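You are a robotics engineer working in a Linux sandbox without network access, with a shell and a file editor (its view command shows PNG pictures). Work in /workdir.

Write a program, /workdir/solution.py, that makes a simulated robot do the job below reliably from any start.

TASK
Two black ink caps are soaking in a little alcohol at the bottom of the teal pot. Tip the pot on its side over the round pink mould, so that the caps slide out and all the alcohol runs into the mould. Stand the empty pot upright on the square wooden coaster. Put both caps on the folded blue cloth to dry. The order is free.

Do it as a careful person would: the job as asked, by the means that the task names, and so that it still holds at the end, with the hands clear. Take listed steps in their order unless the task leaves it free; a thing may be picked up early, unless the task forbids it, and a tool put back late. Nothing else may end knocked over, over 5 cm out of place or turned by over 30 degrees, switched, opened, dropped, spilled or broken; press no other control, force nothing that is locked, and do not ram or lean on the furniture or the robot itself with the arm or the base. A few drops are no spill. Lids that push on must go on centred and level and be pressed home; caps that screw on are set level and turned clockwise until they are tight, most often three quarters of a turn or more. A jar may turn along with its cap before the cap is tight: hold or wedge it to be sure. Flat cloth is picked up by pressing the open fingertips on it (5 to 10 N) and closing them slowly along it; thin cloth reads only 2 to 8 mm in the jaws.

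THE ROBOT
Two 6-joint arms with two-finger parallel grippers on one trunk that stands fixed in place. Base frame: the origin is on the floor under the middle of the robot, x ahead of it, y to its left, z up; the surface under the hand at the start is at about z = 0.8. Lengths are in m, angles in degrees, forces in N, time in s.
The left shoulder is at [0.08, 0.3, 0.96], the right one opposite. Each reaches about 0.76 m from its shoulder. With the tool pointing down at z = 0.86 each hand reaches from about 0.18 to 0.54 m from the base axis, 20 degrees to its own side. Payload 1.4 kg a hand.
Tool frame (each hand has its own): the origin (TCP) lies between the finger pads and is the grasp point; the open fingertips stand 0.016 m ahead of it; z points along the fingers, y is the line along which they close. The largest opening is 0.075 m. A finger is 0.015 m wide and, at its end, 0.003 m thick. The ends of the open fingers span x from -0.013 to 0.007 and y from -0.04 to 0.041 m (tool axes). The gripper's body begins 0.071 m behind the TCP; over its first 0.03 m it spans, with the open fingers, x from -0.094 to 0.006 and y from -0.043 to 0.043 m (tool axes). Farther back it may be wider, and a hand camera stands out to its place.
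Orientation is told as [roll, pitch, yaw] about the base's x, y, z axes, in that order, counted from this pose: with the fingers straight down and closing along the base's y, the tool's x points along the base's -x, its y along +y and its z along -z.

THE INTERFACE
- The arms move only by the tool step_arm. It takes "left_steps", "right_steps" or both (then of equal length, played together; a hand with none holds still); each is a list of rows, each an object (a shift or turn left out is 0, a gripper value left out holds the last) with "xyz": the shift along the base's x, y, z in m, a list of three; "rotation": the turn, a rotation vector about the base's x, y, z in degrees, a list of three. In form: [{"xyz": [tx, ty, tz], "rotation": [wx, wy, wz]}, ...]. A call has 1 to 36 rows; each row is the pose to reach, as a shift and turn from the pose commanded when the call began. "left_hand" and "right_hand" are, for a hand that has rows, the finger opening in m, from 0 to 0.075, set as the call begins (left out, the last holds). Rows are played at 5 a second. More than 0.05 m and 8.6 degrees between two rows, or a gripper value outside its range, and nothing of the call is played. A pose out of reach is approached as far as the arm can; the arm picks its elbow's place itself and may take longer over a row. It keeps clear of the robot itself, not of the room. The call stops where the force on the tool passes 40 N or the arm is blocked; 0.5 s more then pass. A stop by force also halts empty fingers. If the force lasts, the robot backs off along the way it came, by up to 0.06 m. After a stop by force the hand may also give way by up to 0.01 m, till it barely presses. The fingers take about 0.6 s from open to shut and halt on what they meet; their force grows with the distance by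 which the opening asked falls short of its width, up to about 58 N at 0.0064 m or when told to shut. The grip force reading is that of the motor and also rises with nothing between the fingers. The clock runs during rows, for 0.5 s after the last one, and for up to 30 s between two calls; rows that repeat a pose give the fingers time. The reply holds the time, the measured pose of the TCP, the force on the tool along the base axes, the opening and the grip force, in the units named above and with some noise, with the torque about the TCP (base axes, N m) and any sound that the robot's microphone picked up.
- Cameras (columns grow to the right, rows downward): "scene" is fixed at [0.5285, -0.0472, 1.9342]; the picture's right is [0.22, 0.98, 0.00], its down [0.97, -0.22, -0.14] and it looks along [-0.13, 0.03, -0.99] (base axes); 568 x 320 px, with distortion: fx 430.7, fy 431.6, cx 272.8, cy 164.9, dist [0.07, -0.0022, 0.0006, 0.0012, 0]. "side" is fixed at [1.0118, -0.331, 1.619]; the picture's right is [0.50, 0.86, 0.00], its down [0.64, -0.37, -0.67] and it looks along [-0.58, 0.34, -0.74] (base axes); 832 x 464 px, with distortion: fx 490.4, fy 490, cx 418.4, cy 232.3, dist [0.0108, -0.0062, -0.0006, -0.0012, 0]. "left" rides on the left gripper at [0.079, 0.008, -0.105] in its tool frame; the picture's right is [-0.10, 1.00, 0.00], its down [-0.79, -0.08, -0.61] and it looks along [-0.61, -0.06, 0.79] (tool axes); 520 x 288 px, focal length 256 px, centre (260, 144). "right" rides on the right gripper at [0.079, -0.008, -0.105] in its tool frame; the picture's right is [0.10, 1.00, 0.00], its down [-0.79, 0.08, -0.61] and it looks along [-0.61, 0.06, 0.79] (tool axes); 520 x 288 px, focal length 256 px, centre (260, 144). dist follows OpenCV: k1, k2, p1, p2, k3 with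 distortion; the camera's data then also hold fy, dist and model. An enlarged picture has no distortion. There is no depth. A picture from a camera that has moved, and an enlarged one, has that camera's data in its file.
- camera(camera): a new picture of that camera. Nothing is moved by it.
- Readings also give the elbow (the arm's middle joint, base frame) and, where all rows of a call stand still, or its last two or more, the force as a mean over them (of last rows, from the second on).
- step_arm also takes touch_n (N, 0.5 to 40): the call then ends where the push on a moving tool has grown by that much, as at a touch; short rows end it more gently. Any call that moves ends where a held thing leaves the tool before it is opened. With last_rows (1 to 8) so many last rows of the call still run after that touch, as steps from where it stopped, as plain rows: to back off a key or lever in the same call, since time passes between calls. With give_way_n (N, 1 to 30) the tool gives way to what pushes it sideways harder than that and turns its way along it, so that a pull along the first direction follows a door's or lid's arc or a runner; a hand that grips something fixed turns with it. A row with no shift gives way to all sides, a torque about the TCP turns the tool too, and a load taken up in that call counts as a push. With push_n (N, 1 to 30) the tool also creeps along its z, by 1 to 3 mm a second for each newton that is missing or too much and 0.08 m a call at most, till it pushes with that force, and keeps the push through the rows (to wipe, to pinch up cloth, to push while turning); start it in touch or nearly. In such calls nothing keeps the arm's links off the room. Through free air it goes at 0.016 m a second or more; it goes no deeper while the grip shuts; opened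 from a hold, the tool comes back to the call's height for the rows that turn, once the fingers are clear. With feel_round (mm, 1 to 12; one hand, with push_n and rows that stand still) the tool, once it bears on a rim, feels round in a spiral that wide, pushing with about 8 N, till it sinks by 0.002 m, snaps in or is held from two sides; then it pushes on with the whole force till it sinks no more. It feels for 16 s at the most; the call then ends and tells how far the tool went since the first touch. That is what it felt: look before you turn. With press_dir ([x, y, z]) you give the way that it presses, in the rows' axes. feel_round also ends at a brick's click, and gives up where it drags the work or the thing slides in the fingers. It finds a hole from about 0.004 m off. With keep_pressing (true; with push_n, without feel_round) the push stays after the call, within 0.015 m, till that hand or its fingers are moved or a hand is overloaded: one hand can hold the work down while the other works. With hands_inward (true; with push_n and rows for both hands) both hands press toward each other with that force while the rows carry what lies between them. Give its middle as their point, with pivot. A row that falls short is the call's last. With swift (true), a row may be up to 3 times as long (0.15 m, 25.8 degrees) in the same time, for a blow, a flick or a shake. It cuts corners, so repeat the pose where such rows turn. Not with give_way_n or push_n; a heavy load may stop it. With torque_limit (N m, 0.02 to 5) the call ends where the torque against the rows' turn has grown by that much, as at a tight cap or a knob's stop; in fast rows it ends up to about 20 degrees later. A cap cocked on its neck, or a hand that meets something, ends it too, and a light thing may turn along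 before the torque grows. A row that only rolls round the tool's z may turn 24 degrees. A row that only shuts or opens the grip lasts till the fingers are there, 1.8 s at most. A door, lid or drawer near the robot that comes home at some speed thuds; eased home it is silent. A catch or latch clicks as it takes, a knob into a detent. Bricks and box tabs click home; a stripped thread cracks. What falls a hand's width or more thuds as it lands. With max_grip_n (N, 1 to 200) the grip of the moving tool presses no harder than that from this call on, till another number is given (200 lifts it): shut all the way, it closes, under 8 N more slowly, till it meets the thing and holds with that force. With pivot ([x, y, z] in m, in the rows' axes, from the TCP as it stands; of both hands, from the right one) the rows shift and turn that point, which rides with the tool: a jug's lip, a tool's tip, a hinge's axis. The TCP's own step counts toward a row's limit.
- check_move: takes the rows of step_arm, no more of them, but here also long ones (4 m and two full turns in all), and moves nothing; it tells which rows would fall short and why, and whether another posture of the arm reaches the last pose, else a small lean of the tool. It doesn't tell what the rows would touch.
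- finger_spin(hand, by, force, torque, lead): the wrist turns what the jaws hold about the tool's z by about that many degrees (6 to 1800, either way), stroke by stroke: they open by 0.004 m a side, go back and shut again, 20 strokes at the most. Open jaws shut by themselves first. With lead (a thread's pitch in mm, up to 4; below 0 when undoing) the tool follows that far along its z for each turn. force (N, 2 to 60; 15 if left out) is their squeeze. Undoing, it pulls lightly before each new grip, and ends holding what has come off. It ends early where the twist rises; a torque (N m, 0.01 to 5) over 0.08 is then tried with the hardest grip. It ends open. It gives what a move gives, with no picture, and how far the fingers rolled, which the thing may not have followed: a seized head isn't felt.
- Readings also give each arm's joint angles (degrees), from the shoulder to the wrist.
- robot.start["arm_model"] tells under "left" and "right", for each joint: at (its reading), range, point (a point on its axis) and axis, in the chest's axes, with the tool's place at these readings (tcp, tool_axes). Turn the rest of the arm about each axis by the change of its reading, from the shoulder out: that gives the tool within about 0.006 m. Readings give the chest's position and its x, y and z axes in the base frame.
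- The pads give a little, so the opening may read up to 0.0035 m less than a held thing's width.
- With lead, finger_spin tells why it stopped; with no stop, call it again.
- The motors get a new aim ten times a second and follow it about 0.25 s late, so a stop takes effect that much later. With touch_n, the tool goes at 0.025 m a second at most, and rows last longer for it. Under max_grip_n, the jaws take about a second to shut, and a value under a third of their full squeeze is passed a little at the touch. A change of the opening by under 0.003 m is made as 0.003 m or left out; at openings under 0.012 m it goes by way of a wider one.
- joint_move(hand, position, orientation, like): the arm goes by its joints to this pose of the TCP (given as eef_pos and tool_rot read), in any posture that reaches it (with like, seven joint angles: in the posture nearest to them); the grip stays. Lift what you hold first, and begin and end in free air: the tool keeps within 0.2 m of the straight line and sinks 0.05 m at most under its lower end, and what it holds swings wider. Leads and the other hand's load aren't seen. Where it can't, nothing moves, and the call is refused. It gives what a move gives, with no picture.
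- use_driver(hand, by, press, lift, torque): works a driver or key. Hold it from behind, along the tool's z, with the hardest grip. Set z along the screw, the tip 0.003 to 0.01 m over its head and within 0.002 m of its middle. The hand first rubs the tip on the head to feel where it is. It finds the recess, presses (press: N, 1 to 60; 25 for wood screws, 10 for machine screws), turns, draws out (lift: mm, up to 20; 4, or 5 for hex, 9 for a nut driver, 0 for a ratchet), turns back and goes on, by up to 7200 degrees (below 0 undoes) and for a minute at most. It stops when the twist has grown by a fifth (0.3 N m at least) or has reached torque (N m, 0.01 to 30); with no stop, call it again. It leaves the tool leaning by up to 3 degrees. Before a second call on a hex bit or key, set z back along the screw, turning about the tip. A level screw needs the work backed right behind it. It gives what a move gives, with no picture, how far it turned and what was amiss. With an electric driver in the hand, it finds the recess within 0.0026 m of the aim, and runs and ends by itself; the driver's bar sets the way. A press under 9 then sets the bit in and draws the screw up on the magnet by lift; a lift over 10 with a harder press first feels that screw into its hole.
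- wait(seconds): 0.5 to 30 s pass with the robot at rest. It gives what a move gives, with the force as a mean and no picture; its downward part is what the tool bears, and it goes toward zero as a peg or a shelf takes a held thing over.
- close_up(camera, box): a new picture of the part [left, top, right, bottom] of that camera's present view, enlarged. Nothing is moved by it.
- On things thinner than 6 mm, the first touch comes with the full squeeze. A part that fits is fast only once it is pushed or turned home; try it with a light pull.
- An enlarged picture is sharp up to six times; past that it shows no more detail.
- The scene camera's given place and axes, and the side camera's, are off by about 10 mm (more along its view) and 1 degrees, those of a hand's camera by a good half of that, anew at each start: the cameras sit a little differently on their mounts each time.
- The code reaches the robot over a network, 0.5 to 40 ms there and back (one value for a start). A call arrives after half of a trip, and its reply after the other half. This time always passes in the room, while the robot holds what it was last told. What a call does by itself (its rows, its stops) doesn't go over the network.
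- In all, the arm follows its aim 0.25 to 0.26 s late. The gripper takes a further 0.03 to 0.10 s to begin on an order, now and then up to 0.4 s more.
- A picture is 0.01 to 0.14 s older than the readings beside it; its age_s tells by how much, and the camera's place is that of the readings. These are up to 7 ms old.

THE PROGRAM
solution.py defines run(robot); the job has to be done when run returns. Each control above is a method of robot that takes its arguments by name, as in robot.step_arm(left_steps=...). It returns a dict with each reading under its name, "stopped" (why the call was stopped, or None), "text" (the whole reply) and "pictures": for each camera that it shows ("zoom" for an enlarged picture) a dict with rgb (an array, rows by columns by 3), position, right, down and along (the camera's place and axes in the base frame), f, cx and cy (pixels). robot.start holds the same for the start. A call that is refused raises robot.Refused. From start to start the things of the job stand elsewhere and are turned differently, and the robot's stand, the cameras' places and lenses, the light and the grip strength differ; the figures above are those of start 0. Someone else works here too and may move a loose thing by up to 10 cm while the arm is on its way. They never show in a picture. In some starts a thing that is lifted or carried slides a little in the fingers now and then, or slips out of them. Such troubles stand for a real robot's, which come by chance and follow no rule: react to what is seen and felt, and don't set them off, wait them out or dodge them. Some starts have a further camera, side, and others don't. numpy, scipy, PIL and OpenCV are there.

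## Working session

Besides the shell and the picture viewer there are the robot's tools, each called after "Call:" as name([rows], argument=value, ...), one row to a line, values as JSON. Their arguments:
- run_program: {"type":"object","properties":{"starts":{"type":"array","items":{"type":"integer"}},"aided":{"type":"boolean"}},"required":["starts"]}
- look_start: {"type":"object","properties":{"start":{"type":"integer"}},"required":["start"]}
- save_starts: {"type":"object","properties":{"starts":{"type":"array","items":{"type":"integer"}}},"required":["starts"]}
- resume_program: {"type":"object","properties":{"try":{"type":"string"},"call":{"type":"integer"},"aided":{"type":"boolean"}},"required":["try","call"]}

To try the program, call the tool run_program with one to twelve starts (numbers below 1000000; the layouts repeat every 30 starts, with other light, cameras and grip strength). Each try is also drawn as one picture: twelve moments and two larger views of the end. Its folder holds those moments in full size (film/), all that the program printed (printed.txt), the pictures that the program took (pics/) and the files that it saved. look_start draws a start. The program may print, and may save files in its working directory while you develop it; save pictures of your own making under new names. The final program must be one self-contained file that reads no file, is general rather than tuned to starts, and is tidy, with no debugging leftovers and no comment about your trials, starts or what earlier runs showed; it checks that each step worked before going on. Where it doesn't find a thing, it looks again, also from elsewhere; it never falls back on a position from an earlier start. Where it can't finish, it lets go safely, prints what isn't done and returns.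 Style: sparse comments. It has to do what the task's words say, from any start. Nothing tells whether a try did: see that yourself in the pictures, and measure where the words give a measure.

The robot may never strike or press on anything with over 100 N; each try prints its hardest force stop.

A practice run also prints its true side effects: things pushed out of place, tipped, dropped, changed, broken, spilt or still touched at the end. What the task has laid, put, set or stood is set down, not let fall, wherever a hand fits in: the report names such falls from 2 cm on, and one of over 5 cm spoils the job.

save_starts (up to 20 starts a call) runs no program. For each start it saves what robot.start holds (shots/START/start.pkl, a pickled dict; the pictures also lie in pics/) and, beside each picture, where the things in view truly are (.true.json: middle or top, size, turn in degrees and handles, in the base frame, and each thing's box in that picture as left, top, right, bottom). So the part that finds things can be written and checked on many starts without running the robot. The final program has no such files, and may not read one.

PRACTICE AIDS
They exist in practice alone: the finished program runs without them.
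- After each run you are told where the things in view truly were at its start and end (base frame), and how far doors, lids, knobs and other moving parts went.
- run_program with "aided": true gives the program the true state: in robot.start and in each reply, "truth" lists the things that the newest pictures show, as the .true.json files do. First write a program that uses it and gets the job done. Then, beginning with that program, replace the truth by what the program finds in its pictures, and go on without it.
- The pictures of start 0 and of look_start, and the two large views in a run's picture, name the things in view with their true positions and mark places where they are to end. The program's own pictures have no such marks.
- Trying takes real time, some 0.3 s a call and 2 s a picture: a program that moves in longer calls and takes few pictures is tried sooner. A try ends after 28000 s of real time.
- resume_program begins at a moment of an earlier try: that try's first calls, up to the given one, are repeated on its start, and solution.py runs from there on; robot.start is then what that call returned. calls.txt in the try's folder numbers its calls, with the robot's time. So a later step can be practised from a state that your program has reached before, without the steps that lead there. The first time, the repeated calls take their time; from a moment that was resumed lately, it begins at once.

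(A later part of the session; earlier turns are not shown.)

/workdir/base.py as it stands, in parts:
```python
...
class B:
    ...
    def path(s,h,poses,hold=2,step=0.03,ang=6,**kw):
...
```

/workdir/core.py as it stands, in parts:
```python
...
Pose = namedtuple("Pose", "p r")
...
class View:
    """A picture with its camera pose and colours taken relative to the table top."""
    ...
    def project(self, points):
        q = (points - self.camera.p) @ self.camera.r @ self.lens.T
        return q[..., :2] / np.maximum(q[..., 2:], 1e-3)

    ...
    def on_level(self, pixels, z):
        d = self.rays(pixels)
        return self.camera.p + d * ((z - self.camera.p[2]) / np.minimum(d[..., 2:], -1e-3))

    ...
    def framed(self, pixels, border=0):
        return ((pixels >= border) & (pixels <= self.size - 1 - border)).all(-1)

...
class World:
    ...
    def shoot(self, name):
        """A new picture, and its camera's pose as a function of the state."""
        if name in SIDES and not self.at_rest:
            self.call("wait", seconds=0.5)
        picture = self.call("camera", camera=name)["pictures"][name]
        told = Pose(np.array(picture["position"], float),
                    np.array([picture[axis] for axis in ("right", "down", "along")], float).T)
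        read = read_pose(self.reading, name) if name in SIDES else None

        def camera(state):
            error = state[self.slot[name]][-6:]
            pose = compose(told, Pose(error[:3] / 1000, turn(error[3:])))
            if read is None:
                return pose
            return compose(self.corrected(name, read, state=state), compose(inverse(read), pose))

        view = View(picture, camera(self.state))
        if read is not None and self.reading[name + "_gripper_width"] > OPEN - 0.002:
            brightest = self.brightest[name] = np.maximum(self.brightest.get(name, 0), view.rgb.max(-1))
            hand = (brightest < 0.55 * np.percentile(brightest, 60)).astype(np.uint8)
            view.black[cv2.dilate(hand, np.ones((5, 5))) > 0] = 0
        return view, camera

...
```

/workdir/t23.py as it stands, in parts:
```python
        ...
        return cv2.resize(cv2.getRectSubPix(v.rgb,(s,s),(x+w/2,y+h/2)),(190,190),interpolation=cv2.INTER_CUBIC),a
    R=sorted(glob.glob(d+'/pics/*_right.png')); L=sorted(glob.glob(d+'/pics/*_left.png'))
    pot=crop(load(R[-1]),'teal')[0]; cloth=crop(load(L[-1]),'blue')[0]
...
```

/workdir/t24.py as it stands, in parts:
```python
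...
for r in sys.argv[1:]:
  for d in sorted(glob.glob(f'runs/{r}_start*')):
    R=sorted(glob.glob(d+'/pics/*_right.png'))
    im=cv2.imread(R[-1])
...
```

View /workdir/pics/c.png

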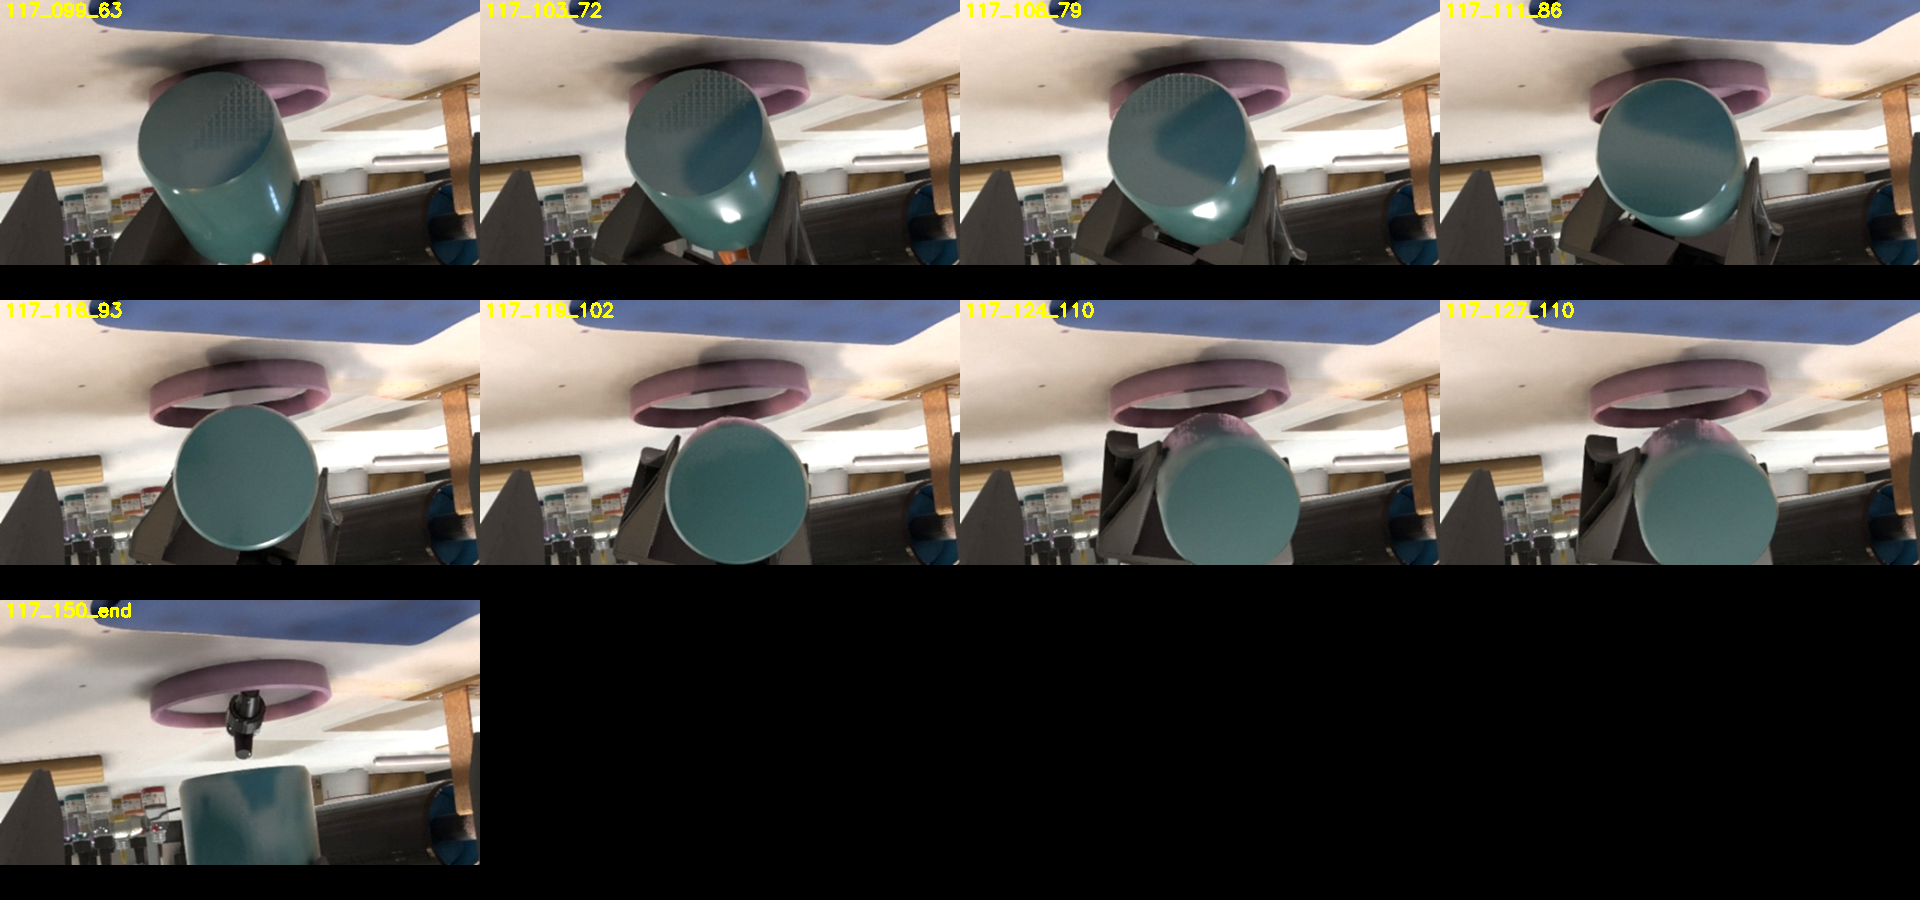

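View /workdir/pics/b.png

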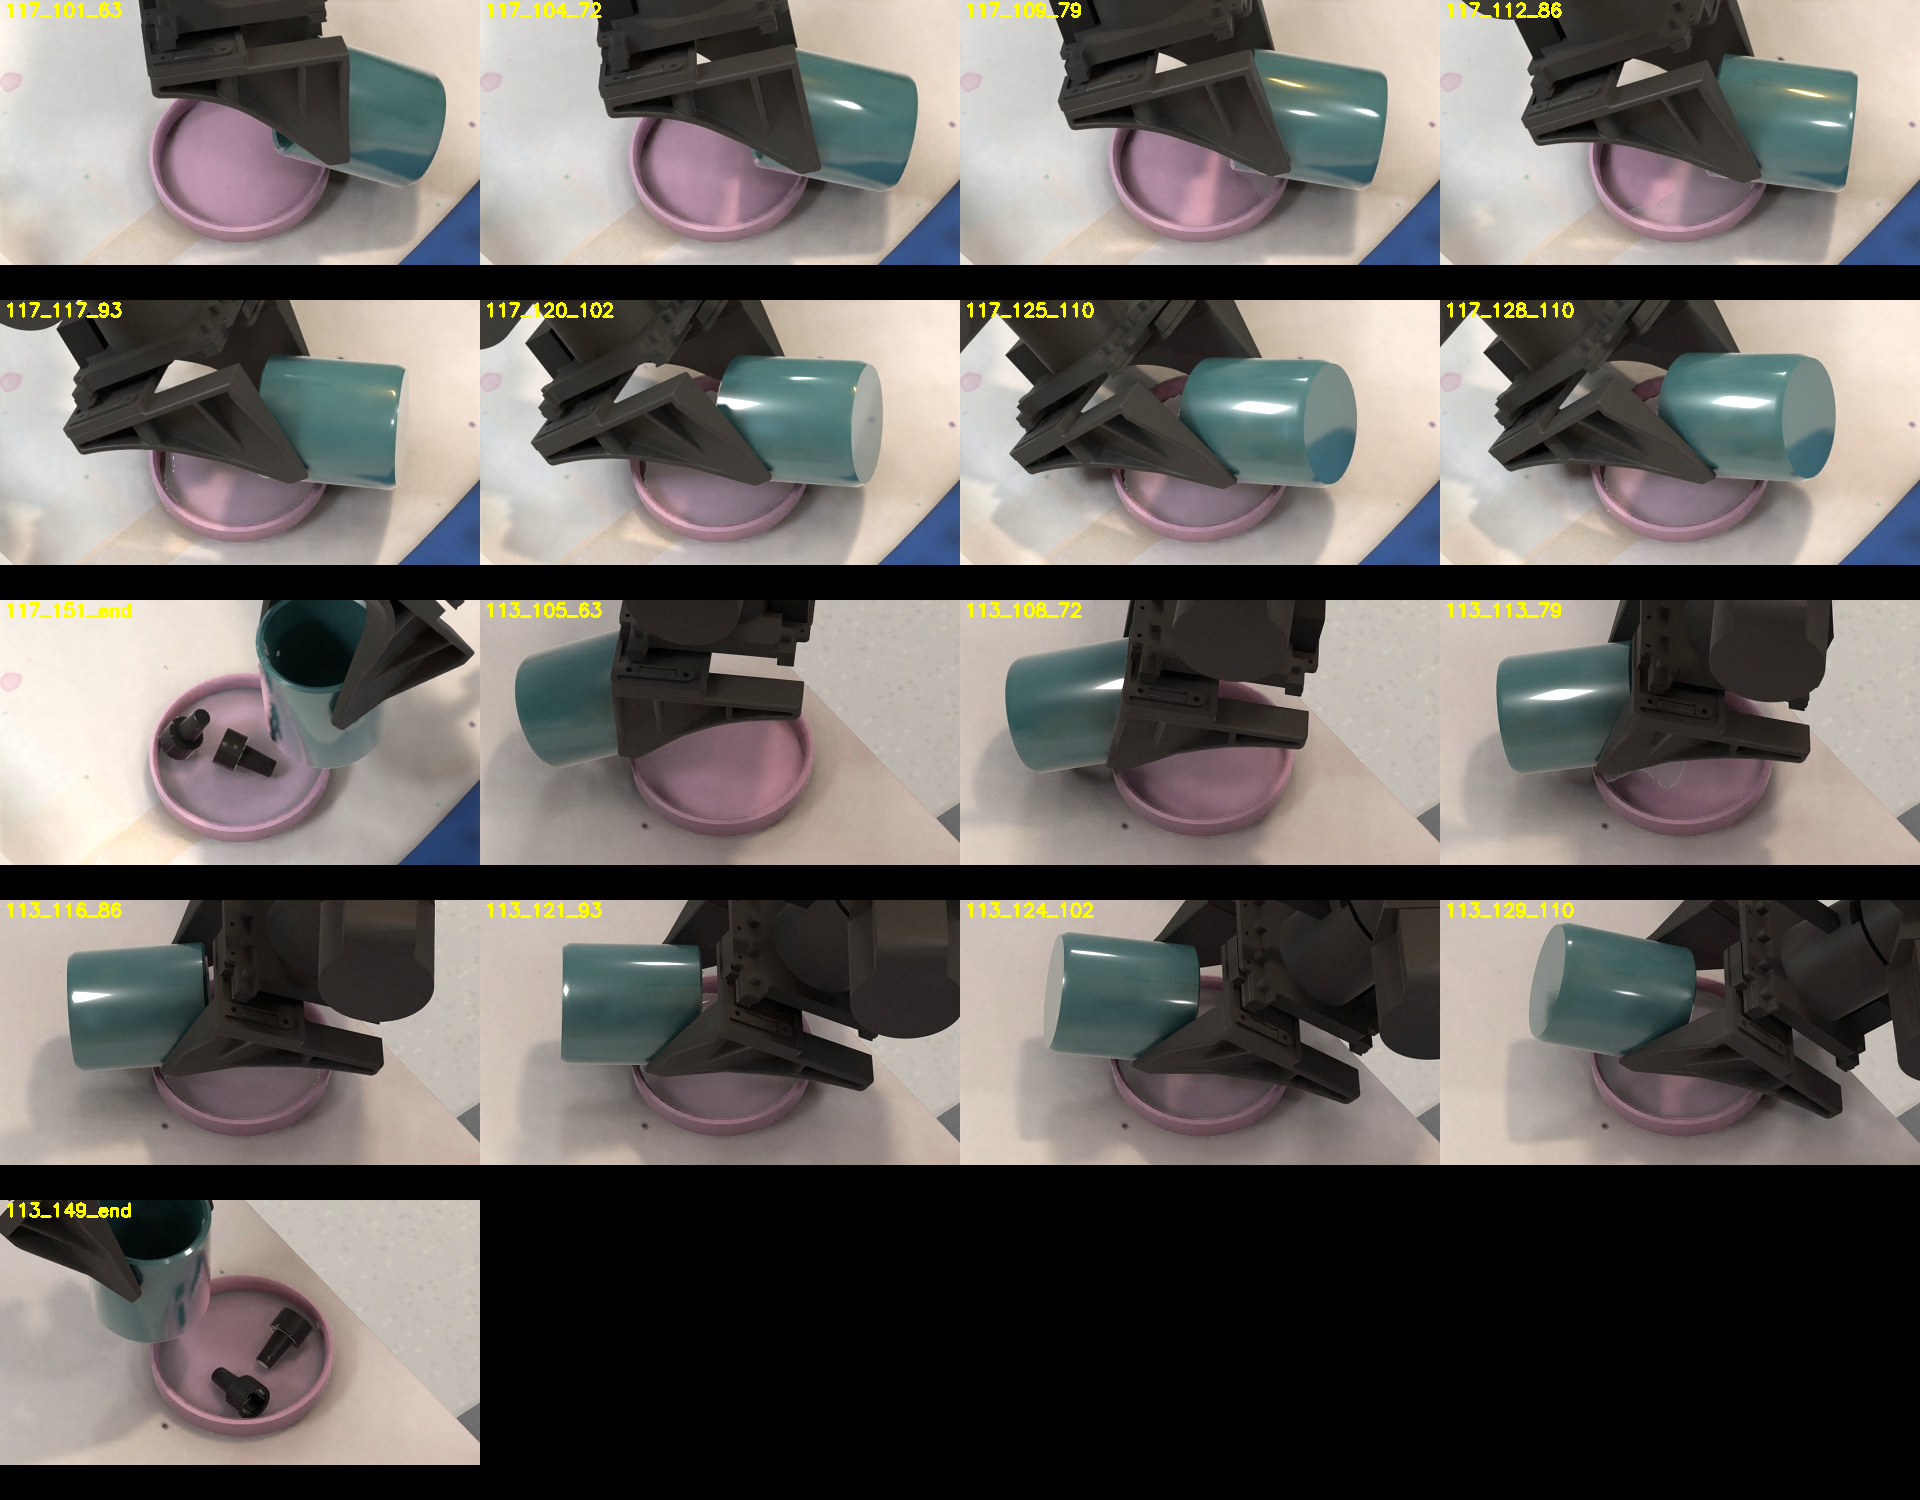

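```bash
cd /workdir && cat > t26.py <<'E'
import glob,json,sys,cv2,numpy as np,os
from core import *
def load(f):
    j=json.load(open(f[:-4]+'.json')); j['rgb']=cv2.imread(f)[...,::-1].copy()
    return View(j,Pose(np.array(j['position']),np.array([j['right'],j['down'],j['along']]).T))
def rect(v,c,half=0.125,n=236):
    g=np.linspace(half,-half,n); X,Y=np.meshgrid(g,g,indexing='ij')
    P=np.stack([c[0]+X,c[1]+Y,np.full_like(X,0.8)],-1)
    px=v.project(P.reshape(-1,3)).reshape(n,n,2).astype(np.float32)
    im=cv2.remap(v.rgb,px[...,0],px[...,1],cv2.INTER_CUBIC)
    inside=v.framed(px.reshape(-1,2)).reshape(n,n)
    return im,inside
ims=[]
for r in sys.argv[1:]:
  for d in sorted(glob.glob(f'runs/{r}_start*')):
    R=sorted(glob.glob(d+'/pics/*_right.png')); L=sorted(glob.glob(d+'/pics/*_left.png'))
    last=os.path.basename(R[-1])[:3]
    best=[]
    for f in [f for f in L if os.path.basename(f)[:3]>last]:
        v=load(f)
        m=cv2.morphologyEx((v.colour['pink']>0).astype(np.uint8),cv2.MORPH_OPEN,np.ones((3,3)))
        n,lab,st,c=cv2.connectedComponentsWithStats(m)
        if n<2: continue
        i=1+st[1:,4].argmax()
        if st[i,4]<2500 or v.camera.r[2,2]>-0.7: continue
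        x,y,w,h=st[i,:4]
        c=v.on_level(np.array([[x+w/2,y+h/2]]),0.81)[0]
        im,ins=rect(v,c); ok=ins&(im.max(-1)>75)
        best.append((im,ok))
    if not best: continue
    best.sort(key=lambda t:-t[1].sum())
    im,ok=best[0]; im=im*(185/np.median(im[ok]))
    for o,k in best[1:]:
        add=k&~cv2.erode(ok.astype(np.uint8),np.ones((5,5))).astype(bool)
        im[add]=(o*(185/np.median(o[k])))[add]; ok=ok|k
    im=np.clip((im-185)*1.5+185,0,255).astype(np.uint8)
    cv2.putText(im,d[5:].replace('_start',' '),(4,16),0,0.55,(255,0,0),2); ims.append(im)
while len(ims)%8: ims.append(np.zeros_like(ims[0]))
cv2.imwrite('pics/b.png',np.vstack([np.hstack(ims[i:i+8]) for i in range(0,len(ims),8)])[...,::-1])
E
python3 t26.py 019 022 && cp pics/b.png pics/c.png && python3 t26.py 010 011 012 016 017
```

```text
(no output)
```

View /workdir/pics/c.png

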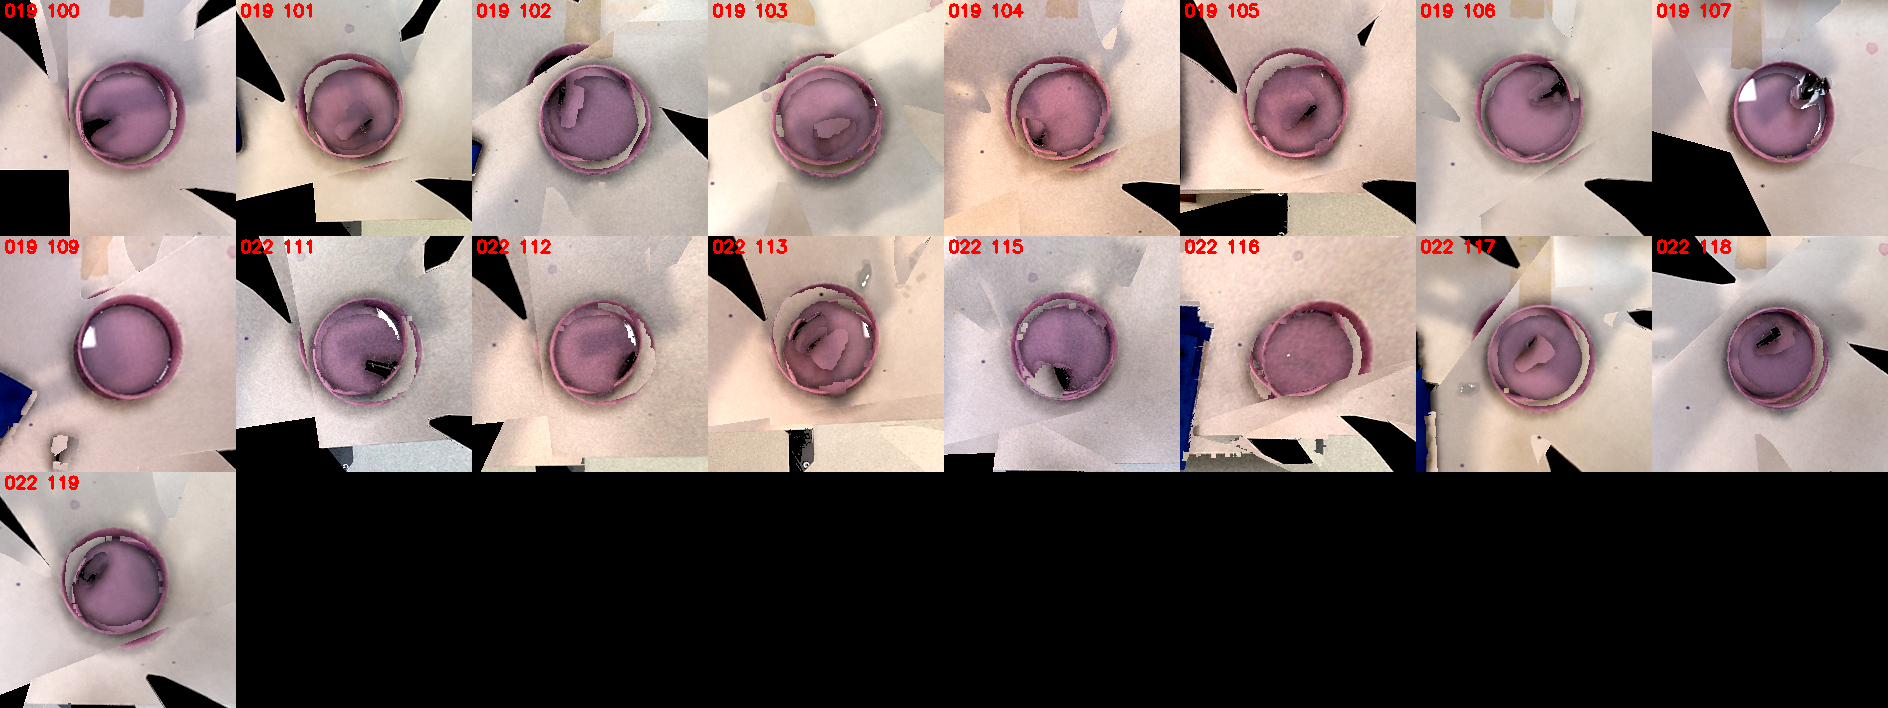

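View /workdir/pics/b.png

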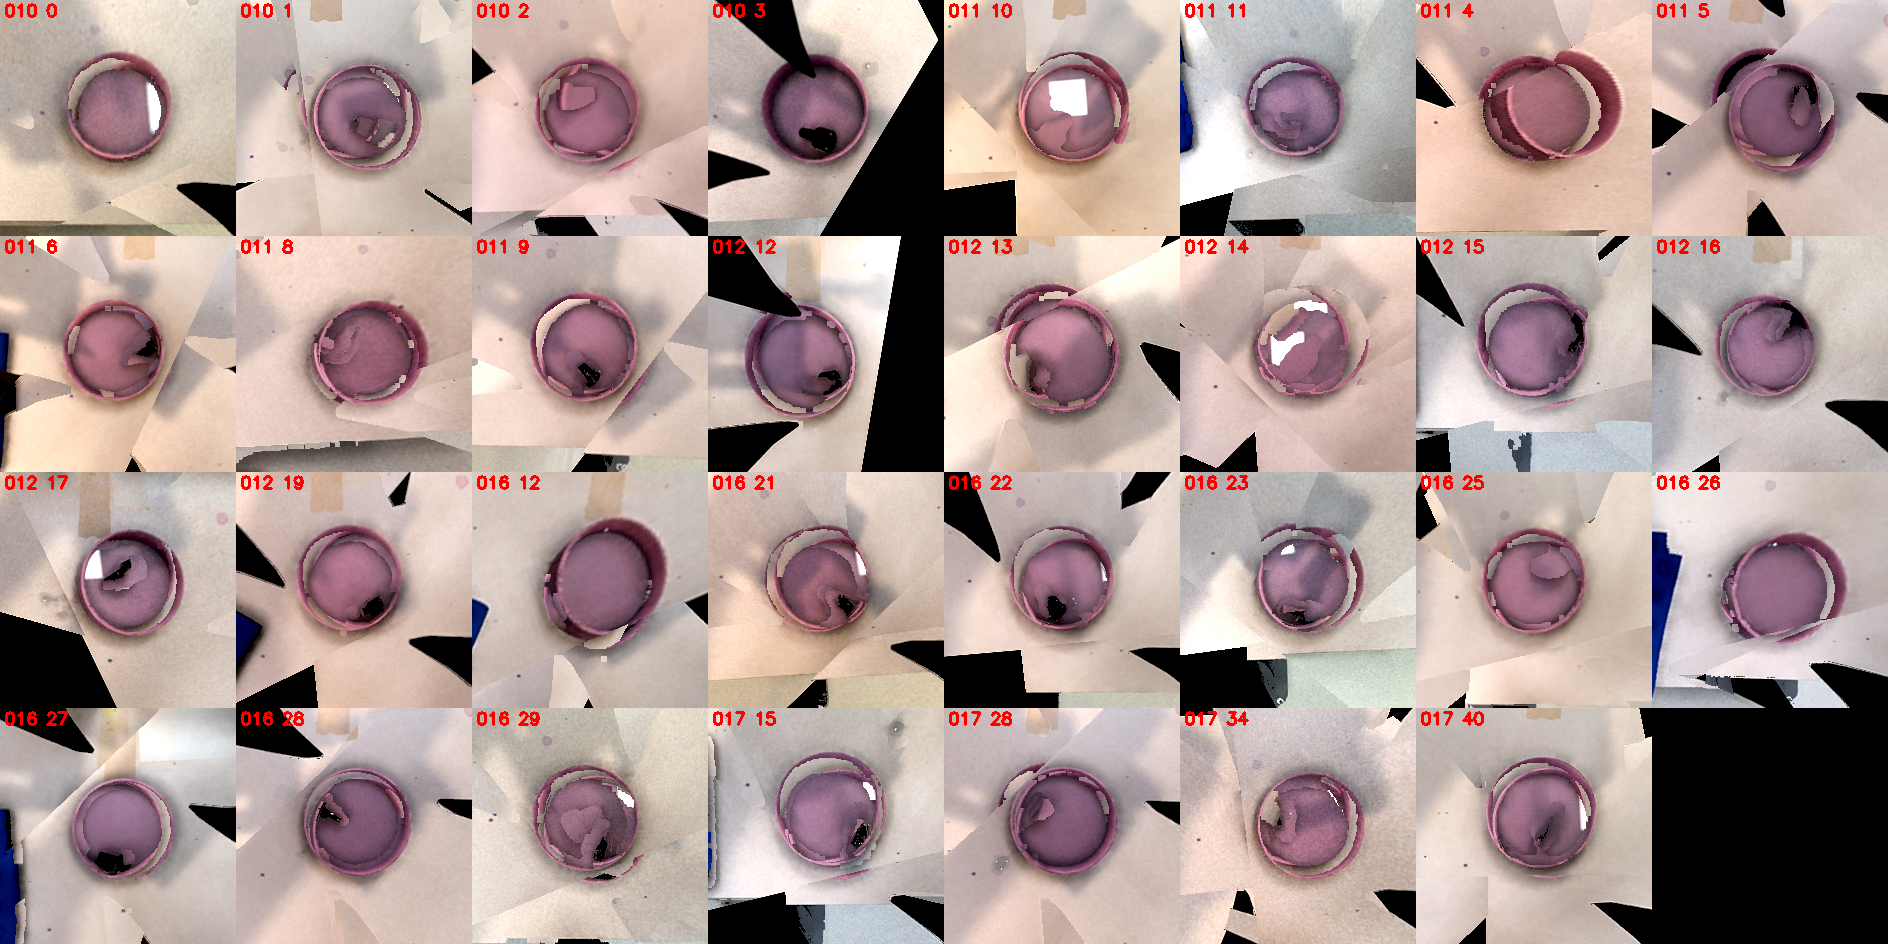

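```bash
cd /workdir && cp final_v19.py solution.py && cmp solution.py runs/022_start110/solution.py && echo restored
```

```text
restored
```

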